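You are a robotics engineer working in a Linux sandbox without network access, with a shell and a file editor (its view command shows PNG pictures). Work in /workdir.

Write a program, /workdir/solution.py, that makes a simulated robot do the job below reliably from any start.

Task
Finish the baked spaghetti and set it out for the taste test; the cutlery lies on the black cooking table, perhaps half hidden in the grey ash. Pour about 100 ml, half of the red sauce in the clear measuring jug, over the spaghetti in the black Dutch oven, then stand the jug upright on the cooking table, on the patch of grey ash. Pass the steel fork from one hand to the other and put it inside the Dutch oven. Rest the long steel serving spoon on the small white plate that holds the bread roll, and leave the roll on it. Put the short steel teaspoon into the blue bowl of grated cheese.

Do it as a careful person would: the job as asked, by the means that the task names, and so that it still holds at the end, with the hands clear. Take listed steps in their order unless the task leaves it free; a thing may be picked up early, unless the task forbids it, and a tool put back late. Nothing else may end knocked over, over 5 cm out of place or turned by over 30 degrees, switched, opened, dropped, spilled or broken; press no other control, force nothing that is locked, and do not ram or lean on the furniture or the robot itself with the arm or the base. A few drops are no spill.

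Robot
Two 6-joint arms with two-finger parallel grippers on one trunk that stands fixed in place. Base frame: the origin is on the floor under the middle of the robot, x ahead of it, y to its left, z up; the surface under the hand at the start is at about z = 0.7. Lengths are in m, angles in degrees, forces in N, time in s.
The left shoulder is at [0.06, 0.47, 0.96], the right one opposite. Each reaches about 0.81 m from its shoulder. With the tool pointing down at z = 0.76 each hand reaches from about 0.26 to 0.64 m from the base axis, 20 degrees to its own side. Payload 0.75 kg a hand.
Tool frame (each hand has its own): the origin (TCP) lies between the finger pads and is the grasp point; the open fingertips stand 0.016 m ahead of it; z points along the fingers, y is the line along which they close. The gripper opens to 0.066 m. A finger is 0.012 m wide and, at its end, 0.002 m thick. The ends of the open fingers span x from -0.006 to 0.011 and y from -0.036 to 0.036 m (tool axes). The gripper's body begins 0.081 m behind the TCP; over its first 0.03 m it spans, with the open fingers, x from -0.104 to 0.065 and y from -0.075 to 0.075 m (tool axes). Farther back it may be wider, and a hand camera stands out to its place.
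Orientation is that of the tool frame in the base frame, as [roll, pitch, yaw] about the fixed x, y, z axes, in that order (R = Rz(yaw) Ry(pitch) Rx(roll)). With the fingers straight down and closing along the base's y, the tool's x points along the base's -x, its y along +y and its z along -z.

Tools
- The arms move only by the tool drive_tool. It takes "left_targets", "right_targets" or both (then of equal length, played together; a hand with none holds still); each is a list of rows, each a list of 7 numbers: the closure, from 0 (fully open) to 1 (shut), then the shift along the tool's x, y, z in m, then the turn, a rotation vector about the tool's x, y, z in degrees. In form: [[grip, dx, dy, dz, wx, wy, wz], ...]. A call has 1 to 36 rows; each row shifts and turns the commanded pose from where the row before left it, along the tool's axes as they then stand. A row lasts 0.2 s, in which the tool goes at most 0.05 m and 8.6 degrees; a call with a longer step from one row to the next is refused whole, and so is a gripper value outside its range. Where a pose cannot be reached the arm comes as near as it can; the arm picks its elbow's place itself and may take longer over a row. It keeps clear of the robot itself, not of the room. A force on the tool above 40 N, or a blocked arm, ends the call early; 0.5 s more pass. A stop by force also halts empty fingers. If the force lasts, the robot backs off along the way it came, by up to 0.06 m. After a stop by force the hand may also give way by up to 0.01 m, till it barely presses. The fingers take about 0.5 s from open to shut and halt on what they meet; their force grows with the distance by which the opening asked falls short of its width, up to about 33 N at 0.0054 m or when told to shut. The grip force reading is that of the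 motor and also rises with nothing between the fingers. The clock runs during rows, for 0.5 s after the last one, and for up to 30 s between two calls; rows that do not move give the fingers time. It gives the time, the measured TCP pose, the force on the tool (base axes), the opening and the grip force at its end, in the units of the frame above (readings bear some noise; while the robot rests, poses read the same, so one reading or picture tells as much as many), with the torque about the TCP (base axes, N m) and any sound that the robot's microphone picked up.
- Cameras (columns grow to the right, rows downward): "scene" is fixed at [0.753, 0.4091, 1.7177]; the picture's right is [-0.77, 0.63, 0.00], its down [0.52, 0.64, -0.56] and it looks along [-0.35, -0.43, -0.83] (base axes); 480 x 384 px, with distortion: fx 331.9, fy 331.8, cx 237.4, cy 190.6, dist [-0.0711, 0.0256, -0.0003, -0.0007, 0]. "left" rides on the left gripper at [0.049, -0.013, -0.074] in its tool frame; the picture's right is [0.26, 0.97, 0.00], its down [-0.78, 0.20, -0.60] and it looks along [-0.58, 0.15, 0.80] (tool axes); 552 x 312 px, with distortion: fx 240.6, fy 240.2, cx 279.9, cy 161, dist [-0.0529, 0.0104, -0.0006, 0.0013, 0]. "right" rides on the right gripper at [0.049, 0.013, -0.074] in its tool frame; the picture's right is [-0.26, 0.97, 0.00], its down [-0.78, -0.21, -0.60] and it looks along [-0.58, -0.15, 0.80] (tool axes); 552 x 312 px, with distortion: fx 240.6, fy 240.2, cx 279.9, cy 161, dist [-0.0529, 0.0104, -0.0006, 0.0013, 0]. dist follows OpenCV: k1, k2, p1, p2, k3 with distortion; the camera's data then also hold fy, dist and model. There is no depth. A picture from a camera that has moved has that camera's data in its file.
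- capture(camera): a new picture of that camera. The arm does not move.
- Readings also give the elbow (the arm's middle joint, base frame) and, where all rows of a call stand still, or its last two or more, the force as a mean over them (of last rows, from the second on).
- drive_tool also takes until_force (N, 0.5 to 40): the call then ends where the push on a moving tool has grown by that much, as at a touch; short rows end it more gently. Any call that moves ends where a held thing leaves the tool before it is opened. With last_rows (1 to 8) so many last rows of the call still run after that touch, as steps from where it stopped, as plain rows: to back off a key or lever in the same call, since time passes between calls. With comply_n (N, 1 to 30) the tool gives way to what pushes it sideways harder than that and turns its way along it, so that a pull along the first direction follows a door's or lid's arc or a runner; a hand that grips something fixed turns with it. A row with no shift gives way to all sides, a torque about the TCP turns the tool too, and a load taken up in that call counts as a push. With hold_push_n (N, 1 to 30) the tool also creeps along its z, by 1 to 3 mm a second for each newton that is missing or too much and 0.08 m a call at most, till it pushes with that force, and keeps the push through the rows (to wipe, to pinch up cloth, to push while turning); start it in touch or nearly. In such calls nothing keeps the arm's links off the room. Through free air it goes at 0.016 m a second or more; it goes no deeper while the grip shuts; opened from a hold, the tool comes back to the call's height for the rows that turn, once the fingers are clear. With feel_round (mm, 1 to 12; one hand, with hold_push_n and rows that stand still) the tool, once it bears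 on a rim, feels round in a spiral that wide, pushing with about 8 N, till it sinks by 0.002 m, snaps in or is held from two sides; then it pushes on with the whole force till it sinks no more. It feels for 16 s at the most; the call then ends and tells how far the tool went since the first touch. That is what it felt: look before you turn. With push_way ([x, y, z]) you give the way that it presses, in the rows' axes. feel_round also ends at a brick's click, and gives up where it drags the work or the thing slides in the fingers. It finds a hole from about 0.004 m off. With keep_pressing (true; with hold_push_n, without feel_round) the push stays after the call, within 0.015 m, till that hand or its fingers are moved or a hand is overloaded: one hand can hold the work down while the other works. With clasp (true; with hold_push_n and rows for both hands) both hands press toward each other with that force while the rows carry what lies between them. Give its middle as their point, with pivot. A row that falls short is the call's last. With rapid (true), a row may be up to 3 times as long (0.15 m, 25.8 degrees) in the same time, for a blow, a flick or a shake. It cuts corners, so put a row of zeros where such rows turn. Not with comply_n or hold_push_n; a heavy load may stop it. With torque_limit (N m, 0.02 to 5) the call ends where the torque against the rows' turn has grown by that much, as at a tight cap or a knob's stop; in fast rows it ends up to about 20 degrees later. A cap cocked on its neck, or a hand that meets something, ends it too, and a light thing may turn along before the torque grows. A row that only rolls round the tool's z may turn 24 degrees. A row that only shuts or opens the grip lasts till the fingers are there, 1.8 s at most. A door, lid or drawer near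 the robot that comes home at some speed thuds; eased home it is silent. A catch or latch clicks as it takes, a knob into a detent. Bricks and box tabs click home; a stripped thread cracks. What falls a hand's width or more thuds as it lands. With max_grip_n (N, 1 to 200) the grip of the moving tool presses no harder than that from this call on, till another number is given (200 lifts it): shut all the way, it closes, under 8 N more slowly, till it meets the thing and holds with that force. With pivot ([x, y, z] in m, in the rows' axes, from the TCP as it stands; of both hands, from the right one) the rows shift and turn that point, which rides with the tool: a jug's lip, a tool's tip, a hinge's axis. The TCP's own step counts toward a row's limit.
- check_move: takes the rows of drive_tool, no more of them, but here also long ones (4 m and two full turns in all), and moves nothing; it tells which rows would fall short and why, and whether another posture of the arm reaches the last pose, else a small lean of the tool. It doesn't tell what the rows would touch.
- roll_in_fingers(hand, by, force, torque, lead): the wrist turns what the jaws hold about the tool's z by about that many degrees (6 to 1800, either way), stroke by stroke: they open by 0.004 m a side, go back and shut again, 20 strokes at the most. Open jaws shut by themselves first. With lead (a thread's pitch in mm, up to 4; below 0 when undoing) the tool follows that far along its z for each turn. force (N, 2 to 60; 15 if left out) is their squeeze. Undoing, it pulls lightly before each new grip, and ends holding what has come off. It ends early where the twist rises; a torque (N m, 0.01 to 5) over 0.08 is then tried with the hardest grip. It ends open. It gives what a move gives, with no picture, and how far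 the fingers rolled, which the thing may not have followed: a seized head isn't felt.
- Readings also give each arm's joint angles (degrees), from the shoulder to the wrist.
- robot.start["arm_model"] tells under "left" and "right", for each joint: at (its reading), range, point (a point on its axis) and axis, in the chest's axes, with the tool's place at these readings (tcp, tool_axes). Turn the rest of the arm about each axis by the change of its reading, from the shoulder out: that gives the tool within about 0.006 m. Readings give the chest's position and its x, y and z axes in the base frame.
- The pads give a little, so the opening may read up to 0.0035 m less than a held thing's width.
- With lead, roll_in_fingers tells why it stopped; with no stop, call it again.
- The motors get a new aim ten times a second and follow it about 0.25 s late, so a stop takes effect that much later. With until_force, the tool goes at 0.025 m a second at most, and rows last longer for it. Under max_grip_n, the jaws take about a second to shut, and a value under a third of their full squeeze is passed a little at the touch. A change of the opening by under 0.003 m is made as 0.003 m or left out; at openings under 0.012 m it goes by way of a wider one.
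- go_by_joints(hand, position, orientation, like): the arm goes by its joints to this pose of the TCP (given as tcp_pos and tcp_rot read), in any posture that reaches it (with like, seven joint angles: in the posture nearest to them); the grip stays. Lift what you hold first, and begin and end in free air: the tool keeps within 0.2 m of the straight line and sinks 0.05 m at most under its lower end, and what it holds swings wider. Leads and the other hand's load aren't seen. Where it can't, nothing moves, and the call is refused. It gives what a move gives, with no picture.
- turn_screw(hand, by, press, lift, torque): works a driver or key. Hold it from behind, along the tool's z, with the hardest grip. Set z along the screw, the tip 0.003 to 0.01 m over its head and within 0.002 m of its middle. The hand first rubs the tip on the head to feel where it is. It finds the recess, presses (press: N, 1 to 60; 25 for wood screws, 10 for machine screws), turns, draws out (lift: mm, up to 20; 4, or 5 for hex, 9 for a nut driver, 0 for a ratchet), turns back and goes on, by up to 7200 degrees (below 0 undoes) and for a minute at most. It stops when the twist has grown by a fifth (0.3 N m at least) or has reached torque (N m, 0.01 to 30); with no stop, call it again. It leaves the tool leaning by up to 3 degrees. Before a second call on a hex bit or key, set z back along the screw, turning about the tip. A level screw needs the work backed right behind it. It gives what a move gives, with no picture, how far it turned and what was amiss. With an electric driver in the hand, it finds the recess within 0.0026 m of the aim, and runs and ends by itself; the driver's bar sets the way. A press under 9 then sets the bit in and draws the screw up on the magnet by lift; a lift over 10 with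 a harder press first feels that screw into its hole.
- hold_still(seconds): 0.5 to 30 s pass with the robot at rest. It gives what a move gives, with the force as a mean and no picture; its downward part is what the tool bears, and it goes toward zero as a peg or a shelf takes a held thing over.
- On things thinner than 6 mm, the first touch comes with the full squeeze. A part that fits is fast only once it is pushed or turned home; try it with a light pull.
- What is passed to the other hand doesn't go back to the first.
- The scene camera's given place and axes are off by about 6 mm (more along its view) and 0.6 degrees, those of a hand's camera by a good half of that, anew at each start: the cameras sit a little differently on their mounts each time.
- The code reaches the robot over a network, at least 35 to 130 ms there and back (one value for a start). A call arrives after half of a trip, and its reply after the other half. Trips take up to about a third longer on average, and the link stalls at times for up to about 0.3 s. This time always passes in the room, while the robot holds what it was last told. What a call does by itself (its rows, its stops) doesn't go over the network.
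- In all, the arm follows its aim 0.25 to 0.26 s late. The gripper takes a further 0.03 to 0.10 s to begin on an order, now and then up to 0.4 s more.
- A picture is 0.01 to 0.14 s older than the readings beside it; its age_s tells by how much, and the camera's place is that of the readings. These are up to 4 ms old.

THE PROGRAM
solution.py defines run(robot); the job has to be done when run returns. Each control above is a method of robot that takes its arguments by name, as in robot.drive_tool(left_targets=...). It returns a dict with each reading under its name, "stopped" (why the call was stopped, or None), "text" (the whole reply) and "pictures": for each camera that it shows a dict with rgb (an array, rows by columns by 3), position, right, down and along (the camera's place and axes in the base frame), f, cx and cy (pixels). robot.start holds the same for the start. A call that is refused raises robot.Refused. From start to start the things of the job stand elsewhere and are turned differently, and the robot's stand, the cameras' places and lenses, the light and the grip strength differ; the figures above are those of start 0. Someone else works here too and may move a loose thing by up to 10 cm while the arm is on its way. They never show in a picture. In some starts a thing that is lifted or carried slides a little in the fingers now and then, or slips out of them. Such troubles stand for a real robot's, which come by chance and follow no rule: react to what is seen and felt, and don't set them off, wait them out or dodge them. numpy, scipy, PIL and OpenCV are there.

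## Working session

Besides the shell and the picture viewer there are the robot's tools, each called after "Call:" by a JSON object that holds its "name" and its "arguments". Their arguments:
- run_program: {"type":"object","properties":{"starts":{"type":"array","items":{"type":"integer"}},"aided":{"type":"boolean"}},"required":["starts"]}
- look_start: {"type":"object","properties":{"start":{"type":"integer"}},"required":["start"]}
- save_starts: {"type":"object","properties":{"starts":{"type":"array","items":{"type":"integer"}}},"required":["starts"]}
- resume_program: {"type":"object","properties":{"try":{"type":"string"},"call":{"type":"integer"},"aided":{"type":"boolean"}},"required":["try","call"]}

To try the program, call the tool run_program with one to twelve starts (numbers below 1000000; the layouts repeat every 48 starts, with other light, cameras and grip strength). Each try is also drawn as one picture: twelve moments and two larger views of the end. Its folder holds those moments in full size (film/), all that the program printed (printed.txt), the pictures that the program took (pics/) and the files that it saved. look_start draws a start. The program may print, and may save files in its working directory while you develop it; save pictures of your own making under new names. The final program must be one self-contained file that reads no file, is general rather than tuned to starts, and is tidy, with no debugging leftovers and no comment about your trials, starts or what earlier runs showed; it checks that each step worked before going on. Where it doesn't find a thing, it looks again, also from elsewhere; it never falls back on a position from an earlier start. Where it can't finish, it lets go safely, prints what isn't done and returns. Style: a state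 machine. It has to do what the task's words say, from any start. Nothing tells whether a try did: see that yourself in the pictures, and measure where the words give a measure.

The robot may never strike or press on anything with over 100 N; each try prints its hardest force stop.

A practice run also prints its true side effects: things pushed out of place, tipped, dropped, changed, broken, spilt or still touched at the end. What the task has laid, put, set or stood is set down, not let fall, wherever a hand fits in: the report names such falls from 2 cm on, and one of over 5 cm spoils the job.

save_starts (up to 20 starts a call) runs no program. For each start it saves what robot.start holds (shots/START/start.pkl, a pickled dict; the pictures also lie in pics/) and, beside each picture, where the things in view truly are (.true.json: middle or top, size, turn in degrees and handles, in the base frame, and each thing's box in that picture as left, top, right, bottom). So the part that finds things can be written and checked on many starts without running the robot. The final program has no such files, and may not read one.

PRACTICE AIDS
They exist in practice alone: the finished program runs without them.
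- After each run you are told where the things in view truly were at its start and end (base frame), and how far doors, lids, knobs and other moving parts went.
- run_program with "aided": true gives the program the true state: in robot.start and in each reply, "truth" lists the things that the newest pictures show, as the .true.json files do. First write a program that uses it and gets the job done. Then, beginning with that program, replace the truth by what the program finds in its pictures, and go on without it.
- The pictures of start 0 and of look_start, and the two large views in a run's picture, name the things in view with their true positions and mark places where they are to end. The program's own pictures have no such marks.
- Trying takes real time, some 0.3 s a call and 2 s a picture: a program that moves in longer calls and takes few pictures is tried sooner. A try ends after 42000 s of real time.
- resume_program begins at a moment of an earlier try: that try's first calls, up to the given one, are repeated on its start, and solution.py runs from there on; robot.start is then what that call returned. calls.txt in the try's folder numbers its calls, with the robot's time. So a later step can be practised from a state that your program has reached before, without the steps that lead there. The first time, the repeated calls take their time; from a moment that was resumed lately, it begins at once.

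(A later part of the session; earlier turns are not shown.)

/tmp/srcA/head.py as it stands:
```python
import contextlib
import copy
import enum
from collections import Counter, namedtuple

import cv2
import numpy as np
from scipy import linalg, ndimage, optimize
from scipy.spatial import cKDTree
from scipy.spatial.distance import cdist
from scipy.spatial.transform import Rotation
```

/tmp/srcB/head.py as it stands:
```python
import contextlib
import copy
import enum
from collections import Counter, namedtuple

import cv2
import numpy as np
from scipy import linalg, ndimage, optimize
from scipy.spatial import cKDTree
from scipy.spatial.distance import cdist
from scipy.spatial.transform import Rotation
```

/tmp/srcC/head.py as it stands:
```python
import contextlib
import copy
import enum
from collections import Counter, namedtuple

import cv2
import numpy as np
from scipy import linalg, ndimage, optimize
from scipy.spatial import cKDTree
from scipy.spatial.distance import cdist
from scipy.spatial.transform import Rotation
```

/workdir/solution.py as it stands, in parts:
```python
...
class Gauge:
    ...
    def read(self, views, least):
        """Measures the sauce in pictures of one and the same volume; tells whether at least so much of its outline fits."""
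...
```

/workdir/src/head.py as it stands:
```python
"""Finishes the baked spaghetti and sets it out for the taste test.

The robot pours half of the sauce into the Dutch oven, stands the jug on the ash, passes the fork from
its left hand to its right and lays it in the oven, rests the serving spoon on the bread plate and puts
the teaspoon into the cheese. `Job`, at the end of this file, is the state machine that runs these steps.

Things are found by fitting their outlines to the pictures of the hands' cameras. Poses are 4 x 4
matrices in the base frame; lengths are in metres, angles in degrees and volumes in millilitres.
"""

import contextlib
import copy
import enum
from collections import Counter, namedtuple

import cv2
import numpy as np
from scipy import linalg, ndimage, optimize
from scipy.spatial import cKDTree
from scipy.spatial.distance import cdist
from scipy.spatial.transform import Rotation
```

Call:
{"name": "run_program", "arguments": {"starts": [69,16,24,27,30,34,37,38,42,46,56,71], "aided": true}}

```text
start 69: the program ran to its end; ended at 438 s after 195 calls; force stops 0; side effects: none; picture: runs/033_start69/film.png
truly, at the start (base frame, m): measuring jug middle [0.315, 0.02, 0.772], turned 180.0 degrees; dutch oven middle [0.444, -0.271, 0.777], turned 5.0 degrees; cooking table coal spot top [0.45, 0.23, 0.7], turned -90.0 degrees; fork middle [0.367, 0.4, 0.711], turned 152.0 degrees; serving spoon middle [0.41, 0.16, 0.711], turned 0.0 degrees; bread plate middle [0.53, 0.05, 0.71], turned -90.0 degrees; teaspoon middle [0.407, 0.284, 0.707], turned -157.0 degrees; parmesan bowl middle [0.558, 0.333, 0.728], turned -18.0 degrees; wire bail middle [0.437, -0.176, 0.835], turned to -0.0 degrees (shut 0.0, open 90.0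); baked spaghetti serving middle [0.38, -0.18, 0.769]; baked spaghetti serving middle [0.345, -0.22, 0.767]; baked spaghetti serving middle [0.431, -0.162, 0.768]; cheesy meatball middle [0.309, -0.277, 0.799]; cheesy meatball middle [0.489, -0.152, 0.79]; baked spaghetti serving middle [0.418, -0.235, 0.77]; baked spaghetti serving middle [0.332, -0.276, 0.769]
truly, at the end (base frame, m): measuring jug middle [0.444, 0.27, 0.772], turned 149.0 degrees; dutch oven middle [0.444, -0.271, 0.777], turned 5.0 degrees; fork middle [0.441, -0.269, 0.795], turned 180.0 degrees; serving spoon middle [0.482, 0.063, 0.725], turned -76.0 degrees; bread plate middle [0.53, 0.05, 0.71], turned -90.0 degrees; teaspoon middle [0.566, 0.305, 0.749], turned 103.0 degrees; parmesan bowl middle [0.558, 0.333, 0.728], turned -18.0 degrees; cheesy meatball middle [0.338, -0.338, 0.801]; cheesy meatball middle [0.355, -0.368, 0.792]; plain meatball middle [0.313, -0.309, 0.791]; cheesy meatball middle [0.309, -0.277, 0.799]; baked spaghetti serving middle [0.389, -0.365, 0.765]; baked spaghetti serving middle [0.343, -0.327, 0.768]; cheesy meatball middle [0.469, -0.397, 0.786]; baked spaghetti serving middle [0.332, -0.276, 0.768]; baked spaghetti serving middle [0.458, -0.377, 0.768]
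truly, parts that move: wire bail turns from 0 (shut) to 90 (open) degrees: -0 at the start, -0 to -0 on the way, -0 at the end
The job is done.
su maro maro maro taju po stju stju ch tafo pafo lacu ch lacu ch lacu ch fi left 113 keep 113 real 698

start 16: the program ran to its end; ended at 333 s after 160 calls; force stops 0; side effects: none; picture: runs/033_start16/film.png
truly, at the start (base frame, m): measuring jug middle [0.344, -0.056, 0.772], turned 5.0 degrees; dutch oven middle [0.409, -0.35, 0.777], turned 2.0 degrees; cooking table coal spot top [0.45, 0.18, 0.7], turned -90.0 degrees; fork middle [0.333, 0.359, 0.711], turned 21.0 degrees; serving spoon middle [0.376, 0.141, 0.711], turned -7.0 degrees; bread plate middle [0.53, 0.0, 0.71], turned -90.0 degrees; teaspoon middle [0.33, 0.265, 0.707], turned 0.0 degrees; parmesan bowl middle [0.573, 0.295, 0.728], turned 33.0 degrees; wire bail middle [0.409, -0.255, 0.835], turned to -0.0 degrees (shut 0.0, open 90.0); baked spaghetti serving middle [0.351, -0.254, 0.769]; baked spaghetti serving middle [0.403, -0.241, 0.768]; cheesy meatball middle [0.462, -0.235, 0.79]; baked spaghetti serving middle [0.314, -0.293, 0.767]; cheesy meatball middle [0.274, -0.346, 0.799]; baked spaghetti serving middle [0.386, -0.312, 0.77]; baked spaghetti serving middle [0.466, -0.256, 0.763]
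truly, at the end (base frame, m): measuring jug middle [0.473, 0.22, 0.772], turned -28.0 degrees; dutch oven middle [0.409, -0.35, 0.777], turned 2.0 degrees; cooking table coal spot top [0.45, 0.18, 0.7], turned -90.0 degrees; fork middle [0.389, -0.362, 0.8], turned -180.0 degrees; serving spoon middle [0.483, 0.008, 0.726], turned -76.0 degrees; bread plate middle [0.53, 0.0, 0.71], turned -90.0 degrees; teaspoon middle [0.557, 0.323, 0.75], turned -58.0 degrees; parmesan bowl middle [0.573, 0.295, 0.728], turned 33.0 degrees; cheesy meatball middle [0.299, -0.41, 0.801]; cheesy meatball middle [0.314, -0.441, 0.792]; plain meatball middle [0.276, -0.379, 0.791]; cheesy meatball middle [0.274, -0.347, 0.799]; baked spaghetti serving middle [0.305, -0.399, 0.768]; baked spaghetti serving middle [0.348, -0.44, 0.765]; cheesy meatball middle [0.425, -0.478, 0.786]; baked spaghetti serving middle [0.297, -0.348, 0.769]
truly, parts that move: wire bail turns from 0 (shut) to 90 (open) degrees: -0 at the start, -0 to -0 on the way, -0 at the end
The job is done.
su maro maro taju po stju stju ch tafo pafo lacu ch lacu ch lacu ch fi left 110 keep 110 real 533

start 24: the program ran to its end; ended at 352 s after 176 calls; force stops 0; side effects: none; picture: runs/033_start24/film.png
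truly, at the start (base frame, m): measuring jug middle [0.315, -0.08, 0.772], turned 180.0 degrees; dutch oven middle [0.423, -0.418, 0.777], turned -107.0 degrees; cooking table coal spot top [0.45, 0.13, 0.7], turned -90.0 degrees; fork middle [0.36, 0.28, 0.711], turned 0.0 degrees; serving spoon middle [0.41, 0.06, 0.711], turned 0.0 degrees; bread plate middle [0.53, -0.05, 0.71], turned -90.0 degrees; teaspoon middle [0.389, 0.182, 0.707], turned 116.0 degrees; parmesan bowl middle [0.57, 0.254, 0.728], turned -68.0 degrees; cheesy meatball middle [0.402, -0.294, 0.801]; cheesy meatball middle [0.368, -0.299, 0.792]; plain meatball middle [0.439, -0.283, 0.791]; cheesy meatball middle [0.47, -0.291, 0.799]; baked spaghetti serving middle [0.411, -0.304, 0.768]; baked spaghetti serving middle [0.357, -0.331, 0.765]; baked spaghetti serving middle [0.461, -0.313, 0.769]; cheesy meatball middle [0.297, -0.392, 0.786]
truly, at the end (base frame, m): measuring jug middle [0.47, 0.163, 0.772], turned 88.0 degrees; dutch oven middle [0.423, -0.418, 0.777], turned -107.0 degrees; cooking table coal spot top [0.45, 0.13, 0.7], turned -90.0 degrees; fork middle [0.424, -0.411, 0.798], turned 177.0 degrees; serving spoon middle [0.482, -0.064, 0.726], turned -46.0 degrees; bread plate middle [0.53, -0.05, 0.71], turned -90.0 degrees; teaspoon middle [0.547, 0.277, 0.749], turned -45.0 degrees; parmesan bowl middle [0.57, 0.254, 0.728], turned -68.0 degrees; cheesy meatball middle [0.331, -0.491, 0.787]; cheesy meatball middle [0.297, -0.392, 0.786]; plain meatball middle [0.383, -0.535, 0.787]; baked spaghetti serving middle [0.339, -0.482, 0.766]; baked spaghetti serving middle [0.319, -0.39, 0.768]; baked spaghetti serving middle [0.379, -0.427, 0.77]; wire bail middle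 [0.513, -0.448, 0.835], turned to -0.0 degrees (shut 0.0, open 90.0); cheesy meatball middle [0.368, -0.299, 0.792]
truly, parts that move: wire bail turns from 0 (shut) to 90 (open) degrees: -0 at the start, -0 to -0 on the way, -0 at the end
The job is done.
su maro maro taju po stju stju ch tafo pafo lacu ch lacu ch lacu ch fi left 98 keep 98 real 633

start 27: the program ran to its end; ended at 344 s after 176 calls; force stops 0; side effects: none; picture: runs/033_start27/film.png
truly, at the start (base frame, m): measuring jug middle [0.337, 0.06, 0.772], turned -179.0 degrees; dutch oven middle [0.415, -0.272, 0.777], turned -162.0 degrees; cooking table coal spot top [0.45, 0.23, 0.7], turned -90.0 degrees; fork middle [0.376, 0.411, 0.711], turned 149.0 degrees; serving spoon middle [0.424, 0.23, 0.711], turned -174.0 degrees; bread plate middle [0.53, 0.05, 0.71], turned -90.0 degrees; teaspoon middle [0.33, 0.315, 0.707], turned 0.0 degrees; parmesan bowl middle [0.578, 0.402, 0.728], turned 138.0 degrees; cheesy meatball middle [0.363, -0.154, 0.786]; baked spaghetti serving middle [0.378, -0.171, 0.768]; cheesy meatball middle [0.302, -0.24, 0.787]; baked spaghetti serving middle [0.314, -0.241, 0.766]; cheesy meatball middle [0.481, -0.158, 0.792]; baked spaghetti serving middle [0.448, -0.168, 0.765]; baked spaghetti serving middle [0.382, -0.242, 0.77]; cheesy meatball middle [0.504, -0.184, 0.801]
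truly, at the end (base frame, m): measuring jug middle [0.491, 0.213, 0.772], turned -157.0 degrees; dutch oven middle [0.415, -0.272, 0.777], turned -162.0 degrees; cooking table coal spot top [0.45, 0.23, 0.7], turned -90.0 degrees; fork middle [0.421, -0.271, 0.797], turned 179.0 degrees; serving spoon middle [0.514, 0.002, 0.725], turned 135.0 degrees; bread plate middle [0.53, 0.05, 0.71], turned -90.0 degrees; teaspoon middle [0.594, 0.372, 0.75], turned 118.0 degrees; parmesan bowl middle [0.578, 0.402, 0.728], turned 138.0 degrees; wire bail middle [0.442, -0.363, 0.835], turned to -0.0 degrees (shut 0.0, open 90.0); cheesy meatball middle [0.397, -0.398, 0.79]; plain meatball middle [0.297, -0.307, 0.787]; baked spaghetti serving middle [0.387, -0.379, 0.763]; baked spaghetti serving middle [0.323, -0.329, 0.765]; baked spaghetti serving middle [0.38, -0.305, 0.767]; cheesy meatball middle [0.302, -0.24, 0.787]; baked spaghetti serving middle [0.451, -0.375, 0.768]
truly, parts that move: wire bail turns from 0 (shut) to 90 (open) degrees: -0 at the start, -0 to -0 on the way, -0 at the end
The job is done.
su maro maro taju po stju stju ch tafo pafo lacu ch lacu ch lacu ch fi left 110 keep 110 real 569

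start 30: the program ran to its end; ended at 406 s after 197 calls; force stops 1, the hardest at 57 N; side effects: none; picture: runs/033_start30/film.png
truly, at the start (base frame, m): measuring jug middle [0.316, -0.002, 0.772], turned 0.0 degrees; dutch oven middle [0.452, -0.308, 0.777], turned -12.0 degrees; cooking table coal spot top [0.45, 0.18, 0.7], turned -90.0 degrees; fork middle [0.335, 0.379, 0.711], turned -175.0 degrees; serving spoon middle [0.41, 0.11, 0.711], turned 0.0 degrees; bread plate middle [0.53, 0.0, 0.71], turned -90.0 degrees; teaspoon middle [0.4, 0.231, 0.707], turned 57.0 degrees; parmesan bowl middle [0.531, 0.331, 0.728], turned 8.0 degrees; wire bail middle [0.474, -0.215, 0.835], turned to -0.0 degrees (shut 0.0, open 90.0); cheesy meatball middle [0.322, -0.273, 0.799]; baked spaghetti serving middle [0.373, -0.23, 0.767]; baked spaghetti serving middle [0.418, -0.201, 0.769]; plain meatball middle [0.316, -0.305, 0.791]; baked spaghetti serving middle [0.344, -0.28, 0.769]; baked spaghetti serving middle [0.472, -0.2, 0.768]; cheesy meatball middle [0.331, -0.34, 0.801]
truly, at the end (base frame, m): measuring jug middle [0.469, 0.215, 0.772], turned -6.0 degrees; dutch oven middle [0.452, -0.308, 0.777], turned -12.0 degrees; cooking table coal spot top [0.45, 0.18, 0.7], turned -90.0 degrees; fork middle [0.443, -0.299, 0.797], turned -180.0 degrees; serving spoon middle [0.487, -0.028, 0.725], turned -30.0 degrees; bread plate middle [0.53, 0.0, 0.71], turned -90.0 degrees; teaspoon middle [0.505, 0.325, 0.747], turned 12.0 degrees; parmesan bowl middle [0.531, 0.331, 0.728], turned 8.0 degrees; cheesy meatball middle [0.331, -0.34, 0.801]; cheesy meatball middle [0.338, -0.374, 0.792]; plain meatball middle [0.316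, -0.305, 0.791]; cheesy meatball middle [0.438, -0.436, 0.786]; baked spaghetti serving middle [0.371, -0.382, 0.765]; cheesy meatball middle [0.321, -0.274, 0.799]; baked spaghetti serving middle [0.339, -0.331, 0.768]; baked spaghetti serving middle [0.433, -0.414, 0.768]
truly, parts that move: wire bail turns from 0 (shut) to 90 (open) degrees: -0 at the start, -0 to -0 on the way, -0 at the end
TAKE_FORK: the fork has slipped out of the left hand
The job is done.
su maro maro taju po stju stju ch tafo re se tafo pafo lacu ch lacu ch lacu ch fi left 99 keep 99 real 706

start 34: the program ran to its end; ended at 337 s after 160 calls; force stops 0; side effects: none; picture: runs/033_start34/film.png
truly, at the start (base frame, m): measuring jug middle [0.315, 0.02, 0.772], turned 180.0 degrees; dutch oven middle [0.427, -0.293, 0.777], turned 17.0 degrees; cooking table coal spot top [0.45, 0.23, 0.7], turned -90.0 degrees; fork middle [0.365, 0.416, 0.711], turned 9.0 degrees; serving spoon middle [0.41, 0.16, 0.711], turned 0.0 degrees; bread plate middle [0.53, 0.05, 0.71], turned -90.0 degrees; teaspoon middle [0.406, 0.269, 0.707], turned 34.0 degrees; parmesan bowl middle [0.568, 0.387, 0.728], turned -146.0 degrees; wire bail middle [0.402, -0.201, 0.835], turned to -0.0 degrees (shut 0.0, open 90.0); cheesy meatball middle [0.448, -0.168, 0.79]; baked spaghetti serving middle [0.346, -0.216, 0.769]; baked spaghetti serving middle [0.393, -0.189, 0.768]; baked spaghetti serving middle [0.32, -0.263, 0.767]; baked spaghetti serving middle [0.457, -0.187, 0.763]; baked spaghetti serving middle [0.394, -0.262, 0.77]; cheesy meatball middle [0.296, -0.325, 0.799]
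truly, at the end (base frame, m): measuring jug middle [0.478, 0.291, 0.772], turned 89.0 degrees; dutch oven middle [0.427, -0.293, 0.777], turned 17.0 degrees; cooking table coal spot top [0.45, 0.23, 0.7], turned -90.0 degrees; fork middle [0.423, -0.293, 0.796], turned 179.0 degrees; serving spoon middle [0.483, 0.063, 0.725], turned -75.0 degrees; bread plate middle [0.53, 0.05, 0.71], turned -90.0 degrees; teaspoon middle [0.541, 0.414, 0.751], turned -44.0 degrees; parmesan bowl middle [0.568, 0.387, 0.728], turned -146.0 degrees; cheesy meatball middle [0.336, -0.38, 0.801]; cheesy meatball middle [0.359, -0.406, 0.792]; plain meatball middle [0.306, -0.356, 0.791]; cheesy meatball middle [0.296, -0.325, 0.799]; baked spaghetti serving middle [0.339, -0.367, 0.768]; baked spaghetti serving middle [0.392, -0.396, 0.765]; baked spaghetti serving middle [0.318, -0.32, 0.769]; cheesy meatball middle [0.476, -0.412, 0.786]
truly, parts that move: wire bail turns from 0 (shut) to 90 (open) degrees: -0 at the start, -0 to -0 on the way, -0 at the end
The job is done.
su maro maro taju po stju stju ch tafo pafo lacu ch lacu ch lacu ch fi left 99 keep 99 real 619

start 37: the program ran to its end; ended at 334 s after 164 calls; force stops 0; side effects: none; picture: runs/033_start37/film.png
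truly, at the start (base frame, m): measuring jug middle [0.315, -0.03, 0.772], turned 180.0 degrees; dutch oven middle [0.46, -0.275, 0.777], turned -178.0 degrees; cooking table coal spot top [0.45, 0.18, 0.7], turned -90.0 degrees; fork middle [0.35, 0.34, 0.711], turned -13.0 degrees; serving spoon middle [0.41, 0.11, 0.711], turned 0.0 degrees; bread plate middle [0.53, 0.0, 0.71], turned -90.0 degrees; teaspoon middle [0.309, 0.208, 0.707], turned -22.0 degrees; parmesan bowl middle [0.574, 0.273, 0.728], turned -40.0 degrees; cheesy meatball middle [0.444, -0.147, 0.786]; cheesy meatball middle [0.361, -0.212, 0.787]; baked spaghetti serving middle [0.372, -0.216, 0.766]; baked spaghetti serving middle [0.453, -0.168, 0.768]; plain meatball middle [0.341, -0.279, 0.788]; baked spaghetti serving middle [0.437, -0.237, 0.77]; cheesy meatball middle [0.555, -0.184, 0.793]; baked spaghetti serving middle [0.521, -0.185, 0.765]
truly, at the end (base frame, m): measuring jug middle [0.489, 0.19, 0.772], turned -36.0 degrees; dutch oven middle [0.46, -0.275, 0.777], turned -178.0 degrees; cooking table coal spot top [0.45, 0.18, 0.7], turned -90.0 degrees; fork middle [0.47, -0.277, 0.795], turned 178.0 degrees; serving spoon middle [0.496, 0.038, 0.725], turned 16.0 degrees; bread plate middle [0.53, 0.0, 0.71], turned -90.0 degrees; teaspoon middle [0.562, 0.299, 0.749], turned -58.0 degrees; parmesan bowl middle [0.574, 0.273, 0.728], turned -40.0 degrees; wire bail middle [0.46, -0.37, 0.835], turned to -0.0 degrees (shut 0.0, open 90.0); cheesy meatball middle [0.407, -0.39, 0.79]; plain meatball middle [0.341, -0.279, 0.788]; baked spaghetti serving middle [0.403, -0.369, 0.763]; baked spaghetti serving middle [0.355, -0.303, 0.765]; baked spaghetti serving middle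 [0.466, -0.384, 0.768]; baked spaghetti serving middle [0.417, -0.296, 0.767]; cheesy meatball middle [0.361, -0.212, 0.787]
truly, parts that move: wire bail turns from 0 (shut) to 90 (open) degrees: -0 at the start, -0 to -0 on the way, -0 at the end
The job is done.
su maro maro taju po stju stju ch tafo pafo lacu ch lacu ch lacu ch fi left 110 keep 110 real 566

start 38: the program ran to its end; ended at 454 s after 224 calls; force stops 0; side effects: none; picture: runs/033_start38/film.png
truly, at the start (base frame, m): measuring jug middle [0.315, -0.03, 0.772], turned 180.0 degrees; dutch oven middle [0.449, -0.279, 0.777], turned -90.0 degrees; cooking table coal spot top [0.45, 0.18, 0.7], turned -90.0 degrees; fork middle [0.381, 0.358, 0.711], turned 158.0 degrees; serving spoon middle [0.41, 0.11, 0.711], turned 0.0 degrees; bread plate middle [0.53, 0.0, 0.71], turned -90.0 degrees; teaspoon middle [0.407, 0.212, 0.707], turned 145.0 degrees; parmesan bowl middle [0.574, 0.238, 0.728], turned 179.0 degrees; cheesy meatball middle [0.392, -0.168, 0.802]; cheesy meatball middle [0.36, -0.182, 0.793]; plain meatball middle [0.423, -0.145, 0.791]; cheesy meatball middle [0.456, -0.144, 0.8]; baked spaghetti serving middle [0.403, -0.174, 0.768]; baked spaghetti serving middle [0.36, -0.215, 0.765]; baked spaghetti serving middle [0.454, -0.167, 0.769]; cheesy meatball middle [0.32, -0.292, 0.787]
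truly, at the end (base frame, m): measuring jug middle [0.436, 0.166, 0.772], turned -161.0 degrees; dutch oven middle [0.449, -0.279, 0.777], turned -90.0 degrees; cooking table coal spot top [0.45, 0.18, 0.7], turned -90.0 degrees; fork middle [0.45, -0.274, 0.798], turned -178.0 degrees; serving spoon middle [0.487, -0.026, 0.725], turned -29.0 degrees; bread plate middle [0.53, 0.0, 0.71], turned -90.0 degrees; teaspoon middle [0.59, 0.211, 0.75], turned 121.0 degrees; parmesan bowl middle [0.574, 0.238, 0.728], turned 179.0 degrees; cheesy meatball middle [0.383, -0.376, 0.787]; cheesy meatball middle [0.32, -0.292, 0.787]; plain meatball middle [0.449, -0.398, 0.788]; baked spaghetti serving middle [0.387, -0.366, 0.766]; baked spaghetti serving middle [0.341, -0.283, 0.768]; baked spaghetti serving middle [0.41, -0.301, 0.77]; baked spaghetti serving middle [0.474, -0.385, 0.765]; baked spaghetti serving middle [0.469, -0.322, 0.767]
truly, parts that move: wire bail turns from 0 (shut) to 90 (open) degrees: -0 at the start, -0 to -0 on the way, -0 at the end
PASS_FORK: the fork has slipped out of the left hand
The job is done.
su maro maro maro taju po stju stju ch tafo pafo re se tafo tafo pafo lacu ch lacu ch lacu ch fi left 106 keep 106 real 743

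start 42: the program ran to its end; ended at 346 s after 172 calls; force stops 0; side effects: none; picture: runs/033_start42/film.png
truly, at the start (base frame, m): measuring jug middle [0.385, -0.014, 0.772], turned -163.0 degrees; dutch oven middle [0.52, -0.34, 0.777], turned 84.0 degrees; cooking table coal spot top [0.5, 0.18, 0.7], turned -90.0 degrees; fork middle [0.431, 0.323, 0.711], turned 172.0 degrees; serving spoon middle [0.495, 0.179, 0.711], turned 175.0 degrees; bread plate middle [0.58, 0.0, 0.71], turned -90.0 degrees; teaspoon middle [0.38, 0.265, 0.707], turned 0.0 degrees; parmesan bowl middle [0.636, 0.317, 0.728], turned -127.0 degrees; cheesy meatball middle [0.412, -0.273, 0.79]; wire bail middle [0.425, -0.328, 0.835], turned to -0.0 degrees (shut 0.0, open 90.0); baked spaghetti serving middle [0.433, -0.272, 0.763]; plain meatball middle [0.536, -0.218, 0.787]; baked spaghetti serving middle [0.505, -0.233, 0.765]; baked spaghetti serving middle [0.411, -0.332, 0.768]; bread roll middle [0.58, 0.0, 0.73]
truly, at the end (base frame, m): measuring jug middle [0.51, 0.157, 0.772], turned -152.0 degrees; dutch oven middle [0.52, -0.34, 0.777], turned 84.0 degrees; cooking table coal spot top [0.5, 0.18, 0.7], turned -90.0 degrees; fork middle [0.502, -0.343, 0.798], turned 179.0 degrees; serving spoon middle [0.564, -0.04, 0.727], turned 133.0 degrees; bread plate middle [0.58, 0.0, 0.71], turned -91.0 degrees; teaspoon middle [0.611, 0.342, 0.75], turned -47.0 degrees; parmesan bowl middle [0.636, 0.317, 0.728], turned -127.0 degrees; wire bail middle [0.425, -0.328, 0.835], turned to -0.0 degrees (shut 0.0, open 90.0); baked spaghetti serving middle [0.418, -0.385, 0.769]; cheesy meatball middle [0.499, -0.473, 0.799]; baked spaghetti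 serving middle [0.451, -0.427, 0.767]; baked spaghetti serving middle [0.411, -0.332, 0.768]; cheesy meatball middle [0.412, -0.273, 0.79]; plain meatball middle [0.532, -0.476, 0.791]; baked spaghetti serving middle [0.503, -0.451, 0.769]
truly, parts that move: wire bail turns from 0 (shut) to 90 (open) degrees: -0 at the start, -0 to -0 on the way, -0 at the end
The job is done.
su maro maro taju po stju stju ch tafo pafo lacu ch lacu ch lacu ch fi left 110 keep 110 real 599

start 46: the program ran to its end; ended at 384 s after 179 calls; force stops 0; side effects: none; picture: runs/033_start46/film.png
truly, at the start (base frame, m): measuring jug middle [0.365, 0.02, 0.772], turned 180.0 degrees; dutch oven middle [0.495, -0.263, 0.777], turned -83.0 degrees; cooking table coal spot top [0.5, 0.23, 0.7], turned -90.0 degrees; fork middle [0.407, 0.423, 0.711], turned -177.0 degrees; serving spoon middle [0.414, 0.223, 0.711], turned 167.0 degrees; bread plate middle [0.58, 0.05, 0.71], turned -90.0 degrees; teaspoon middle [0.38, 0.315, 0.707], turned 0.0 degrees; parmesan bowl middle [0.617, 0.369, 0.728], turned -46.0 degrees; cheesy meatball middle [0.425, -0.159, 0.801]; cheesy meatball middle [0.486, -0.128, 0.799]; baked spaghetti serving middle [0.437, -0.164, 0.768]; baked spaghetti serving middle [0.399, -0.211, 0.765]; baked spaghetti serving middle [0.487, -0.151, 0.769]; cheesy meatball middle [0.369, -0.291, 0.786]; baked spaghetti serving middle [0.468, -0.227, 0.771]; baked spaghetti serving middle [0.389, -0.28, 0.768]
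truly, at the end (base frame, m): measuring jug middle [0.551, 0.195, 0.772], turned -180.0 degrees; dutch oven middle [0.495, -0.263, 0.777], turned -83.0 degrees; cooking table coal spot top [0.5, 0.23, 0.7], turned -90.0 degrees; fork middle [0.498, -0.233, 0.798], turned -178.0 degrees; serving spoon middle [0.551, 0.088, 0.726], turned 16.0 degrees; bread plate middle [0.58, 0.05, 0.71], turned -90.0 degrees; teaspoon middle [0.634, 0.339, 0.75], turned 120.0 degrees; parmesan bowl middle [0.617, 0.369, 0.728], turned -46.0 degrees; cheesy meatball middle [0.442, -0.367, 0.787]; cheesy meatball middle [0.369, -0.291, 0.786]; baked spaghetti serving middle [0.445, -0.356, 0.766]; baked spaghetti serving middle [0.389, -0.28, 0.768]; plain meatball middle [0.507, -0.386, 0.787]; baked spaghetti serving middle [0.459, -0.289, 0.77]
truly, parts that move: wire bail turns from 0 (shut) to 90 (open) degrees: -0 at the start, -0 to -0 on the way, -0 at the end
The job is done.
su maro maro taju po stju stju ch tafo pafo lacu ch lacu ch lacu ch fi left 112 keep 112 real 620

start 56: the program ran to its end; ended at 446 s after 202 calls; force stops 0; side effects: none; picture: runs/033_start56/film.png
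truly, at the start (base frame, m): measuring jug middle [0.379, -0.01, 0.772], turned -78.0 degrees; dutch oven middle [0.498, -0.37, 0.777], turned -4.0 degrees; cooking table coal spot top [0.5, 0.13, 0.7], turned -90.0 degrees; fork middle [0.419, 0.325, 0.711], turned 15.0 degrees; serving spoon middle [0.428, 0.14, 0.711], turned 176.0 degrees; bread plate middle [0.58, -0.05, 0.71], turned -90.0 degrees; teaspoon middle [0.386, 0.244, 0.707], turned -9.0 degrees; parmesan bowl middle [0.601, 0.32, 0.728], turned 176.0 degrees; wire bail middle [0.507, -0.275, 0.835], turned to -0.0 degrees (shut 0.0, open 90.0); cheesy meatball middle [0.364, -0.353, 0.799]; baked spaghetti serving middle [0.45, -0.269, 0.769]; baked spaghetti serving middle [0.409, -0.303, 0.767]; plain meatball middle [0.363, -0.385, 0.791]; baked spaghetti serving middle [0.503, -0.261, 0.768]; baked spaghetti serving middle [0.387, -0.356, 0.769]; baked spaghetti serving middle [0.479, -0.33, 0.77]
truly, at the end (base frame, m): measuring jug middle [0.513, 0.136, 0.772], turned -92.0 degrees; dutch oven middle [0.498, -0.37, 0.777], turned -4.0 degrees; cooking table coal spot top [0.5, 0.13, 0.7], turned -90.0 degrees; fork middle [0.495, -0.369, 0.796], turned 180.0 degrees; serving spoon middle [0.538, -0.023, 0.725], turned 30.0 degrees; bread plate middle [0.58, -0.05, 0.71], turned -90.0 degrees; teaspoon middle [0.622, 0.292, 0.75], turned 120.0 degrees; parmesan bowl middle [0.601, 0.32, 0.728], turned 176.0 degrees; cheesy meatball middle [0.382, -0.418, 0.801]; plain meatball middle [0.363, -0.385, 0.791]; cheesy meatball middle [0.394, -0.451, 0.792]; cheesy meatball middle [0.364, -0.353, 0.799]; baked spaghetti serving middle [0.389, -0.408, 0.768]; baked spaghetti serving middle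 [0.428, -0.454, 0.765]; baked spaghetti serving middle [0.387, -0.356, 0.769]; baked spaghetti serving middle [0.458, -0.39, 0.771]
truly, parts that move: wire bail turns from 0 (shut) to 90 (open) degrees: -0 at the start, -0 to -0 on the way, -0 at the end
STAND_JUG: there is no way to move the jug
MAKE_ROOM: the serving spoon is not where it was
STAND_JUG: the jug is not where it was
The job is done.
su maro taju po stju re maro re se maro maro stju stju re se stju ch tafo pafo lacu ch lacu ch lacu ch fi left 111 keep 111 real 697

start 71: the program ran to its end; ended at 404 s after 193 calls; force stops 0; side effects: none; picture: runs/033_start71/film.png
truly, at the start (base frame, m): measuring jug middle [0.365, -0.08, 0.772], turned 180.0 degrees; dutch oven middle [0.517, -0.354, 0.777], turned 94.0 degrees; cooking table coal spot top [0.5, 0.13, 0.7], turned -90.0 degrees; fork middle [0.369, 0.249, 0.711], turned -122.0 degrees; serving spoon middle [0.46, 0.06, 0.711], turned 0.0 degrees; bread plate middle [0.58, -0.05, 0.71], turned -90.0 degrees; teaspoon middle [0.419, 0.12, 0.707], turned 3.0 degrees; parmesan bowl middle [0.617, 0.226, 0.728], turned 8.0 degrees; cheesy meatball middle [0.399, -0.306, 0.79]; wire bail middle [0.422, -0.358, 0.835], turned to -0.0 degrees (shut 0.0, open 90.0); baked spaghetti serving middle [0.42, -0.301, 0.763]; plain meatball middle [0.512, -0.231, 0.787]; baked spaghetti serving middle [0.484, -0.251, 0.765]; baked spaghetti serving middle [0.408, -0.364, 0.768]; baked spaghetti serving middle [0.494, -0.312, 0.767]; cheesy meatball middle [0.576, -0.253, 0.787]
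truly, at the end (base frame, m): measuring jug middle [0.475, 0.198, 0.772], turned 157.0 degrees; dutch oven middle [0.517, -0.354, 0.777], turned 94.0 degrees; cooking table coal spot top [0.5, 0.13, 0.7], turned -90.0 degrees; fork middle [0.492, -0.353, 0.794], turned 177.0 degrees; serving spoon middle [0.554, -0.009, 0.726], turned -121.0 degrees; bread plate middle [0.58, -0.05, 0.71], turned -90.0 degrees; teaspoon middle [0.601, 0.255, 0.75], turned -61.0 degrees; parmesan bowl middle [0.617, 0.226, 0.728], turned 8.0 degrees; wire bail middle [0.422, -0.358, 0.835], turned to -0.0 degrees (shut 0.0, open 90.0); baked spaghetti serving middle [0.424, -0.416, 0.769]; cheesy meatball middle [0.399, -0.306, 0.79]; baked spaghetti serving middle [0.408, -0.364, 0.768]; baked spaghetti serving middle [0.463, -0.451, 0.767]; cheesy meatball middle [0.519, -0.489, 0.799]; baked spaghetti serving middle [0.48, -0.379, 0.77]; baked spaghetti serving middle [0.42, -0.301, 0.763]
truly, parts that move: wire bail turns from 0 (shut) to 90 (open) degrees: -0 at the start, -0 to -0 on the way, -0 at the end
TAKE_JUG: the right hand did not get hold of the jug
TAKE_JUG: the jug is not where it was
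The job is done.
su maro maro taju re taju re se taju po stju stju ch tafo pafo lacu ch lacu ch lacu ch fi left 109 keep 109 real 613
```

```bash
cd /workdir && cat dev/build.sh && dev/build.sh && wc -l solution.py && python -c "import ast;ast.parse(open('solution.py').read())" && grep -n "print(\|open(\|truth" solution.py; diff -r src src_old12 && echo same
```

```text
#!/bin/bash
cd /workdir
python3 - src/head.py $(LC_ALL=C ls src/[a-y]*_*.py) "$@" > solution.py <<'P'
import sys
print("\n\n\n".join(open(f).read().strip("\n") for f in sys.argv[1:]))
P
python3 -m py_compile solution.py && wc -l solution.py
2432 solution.py
2432 solution.py
1867:        print(f"The {thing.name} was not found on the table.")
2275:                print(f"{state.name}: {setback}")
2279:        print("Not done: " + ", ".join(undone) if undone else "The job is done.")
same
```

```bash
cd /workdir && cp solution.py dev/final_034.py && free -m | head -2 && df -h /workdir | tail -1 && ps aux --sort=-%mem | head -4
```

```text
               total        used        free      shared  buff/cache   available
Mem:            3984         357        2921          13         938        3626
/dev/vda        252G  6.1G   76G   8% /
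USER       PID %CPU %MEM    VSZ   RSS TTY      STAT START   TIME COMMAND
root         1  1.0  0.3  65040 12964 ?        S<Ll 11:18   0:21 /process_api --firecracker-init --addr 0.0.0.0:2024 --max-ws-buffer-size 32768 --block-local-connections --log-vsock-port 5002 --control-vsock-port 5001 --listen-vsock-port 2024 --tcp-readiness-only --auth-required
agent     3186  0.0  0.1   5764  4644 ?        Ss   11:25   0:00 bash /dev/fd/3
```

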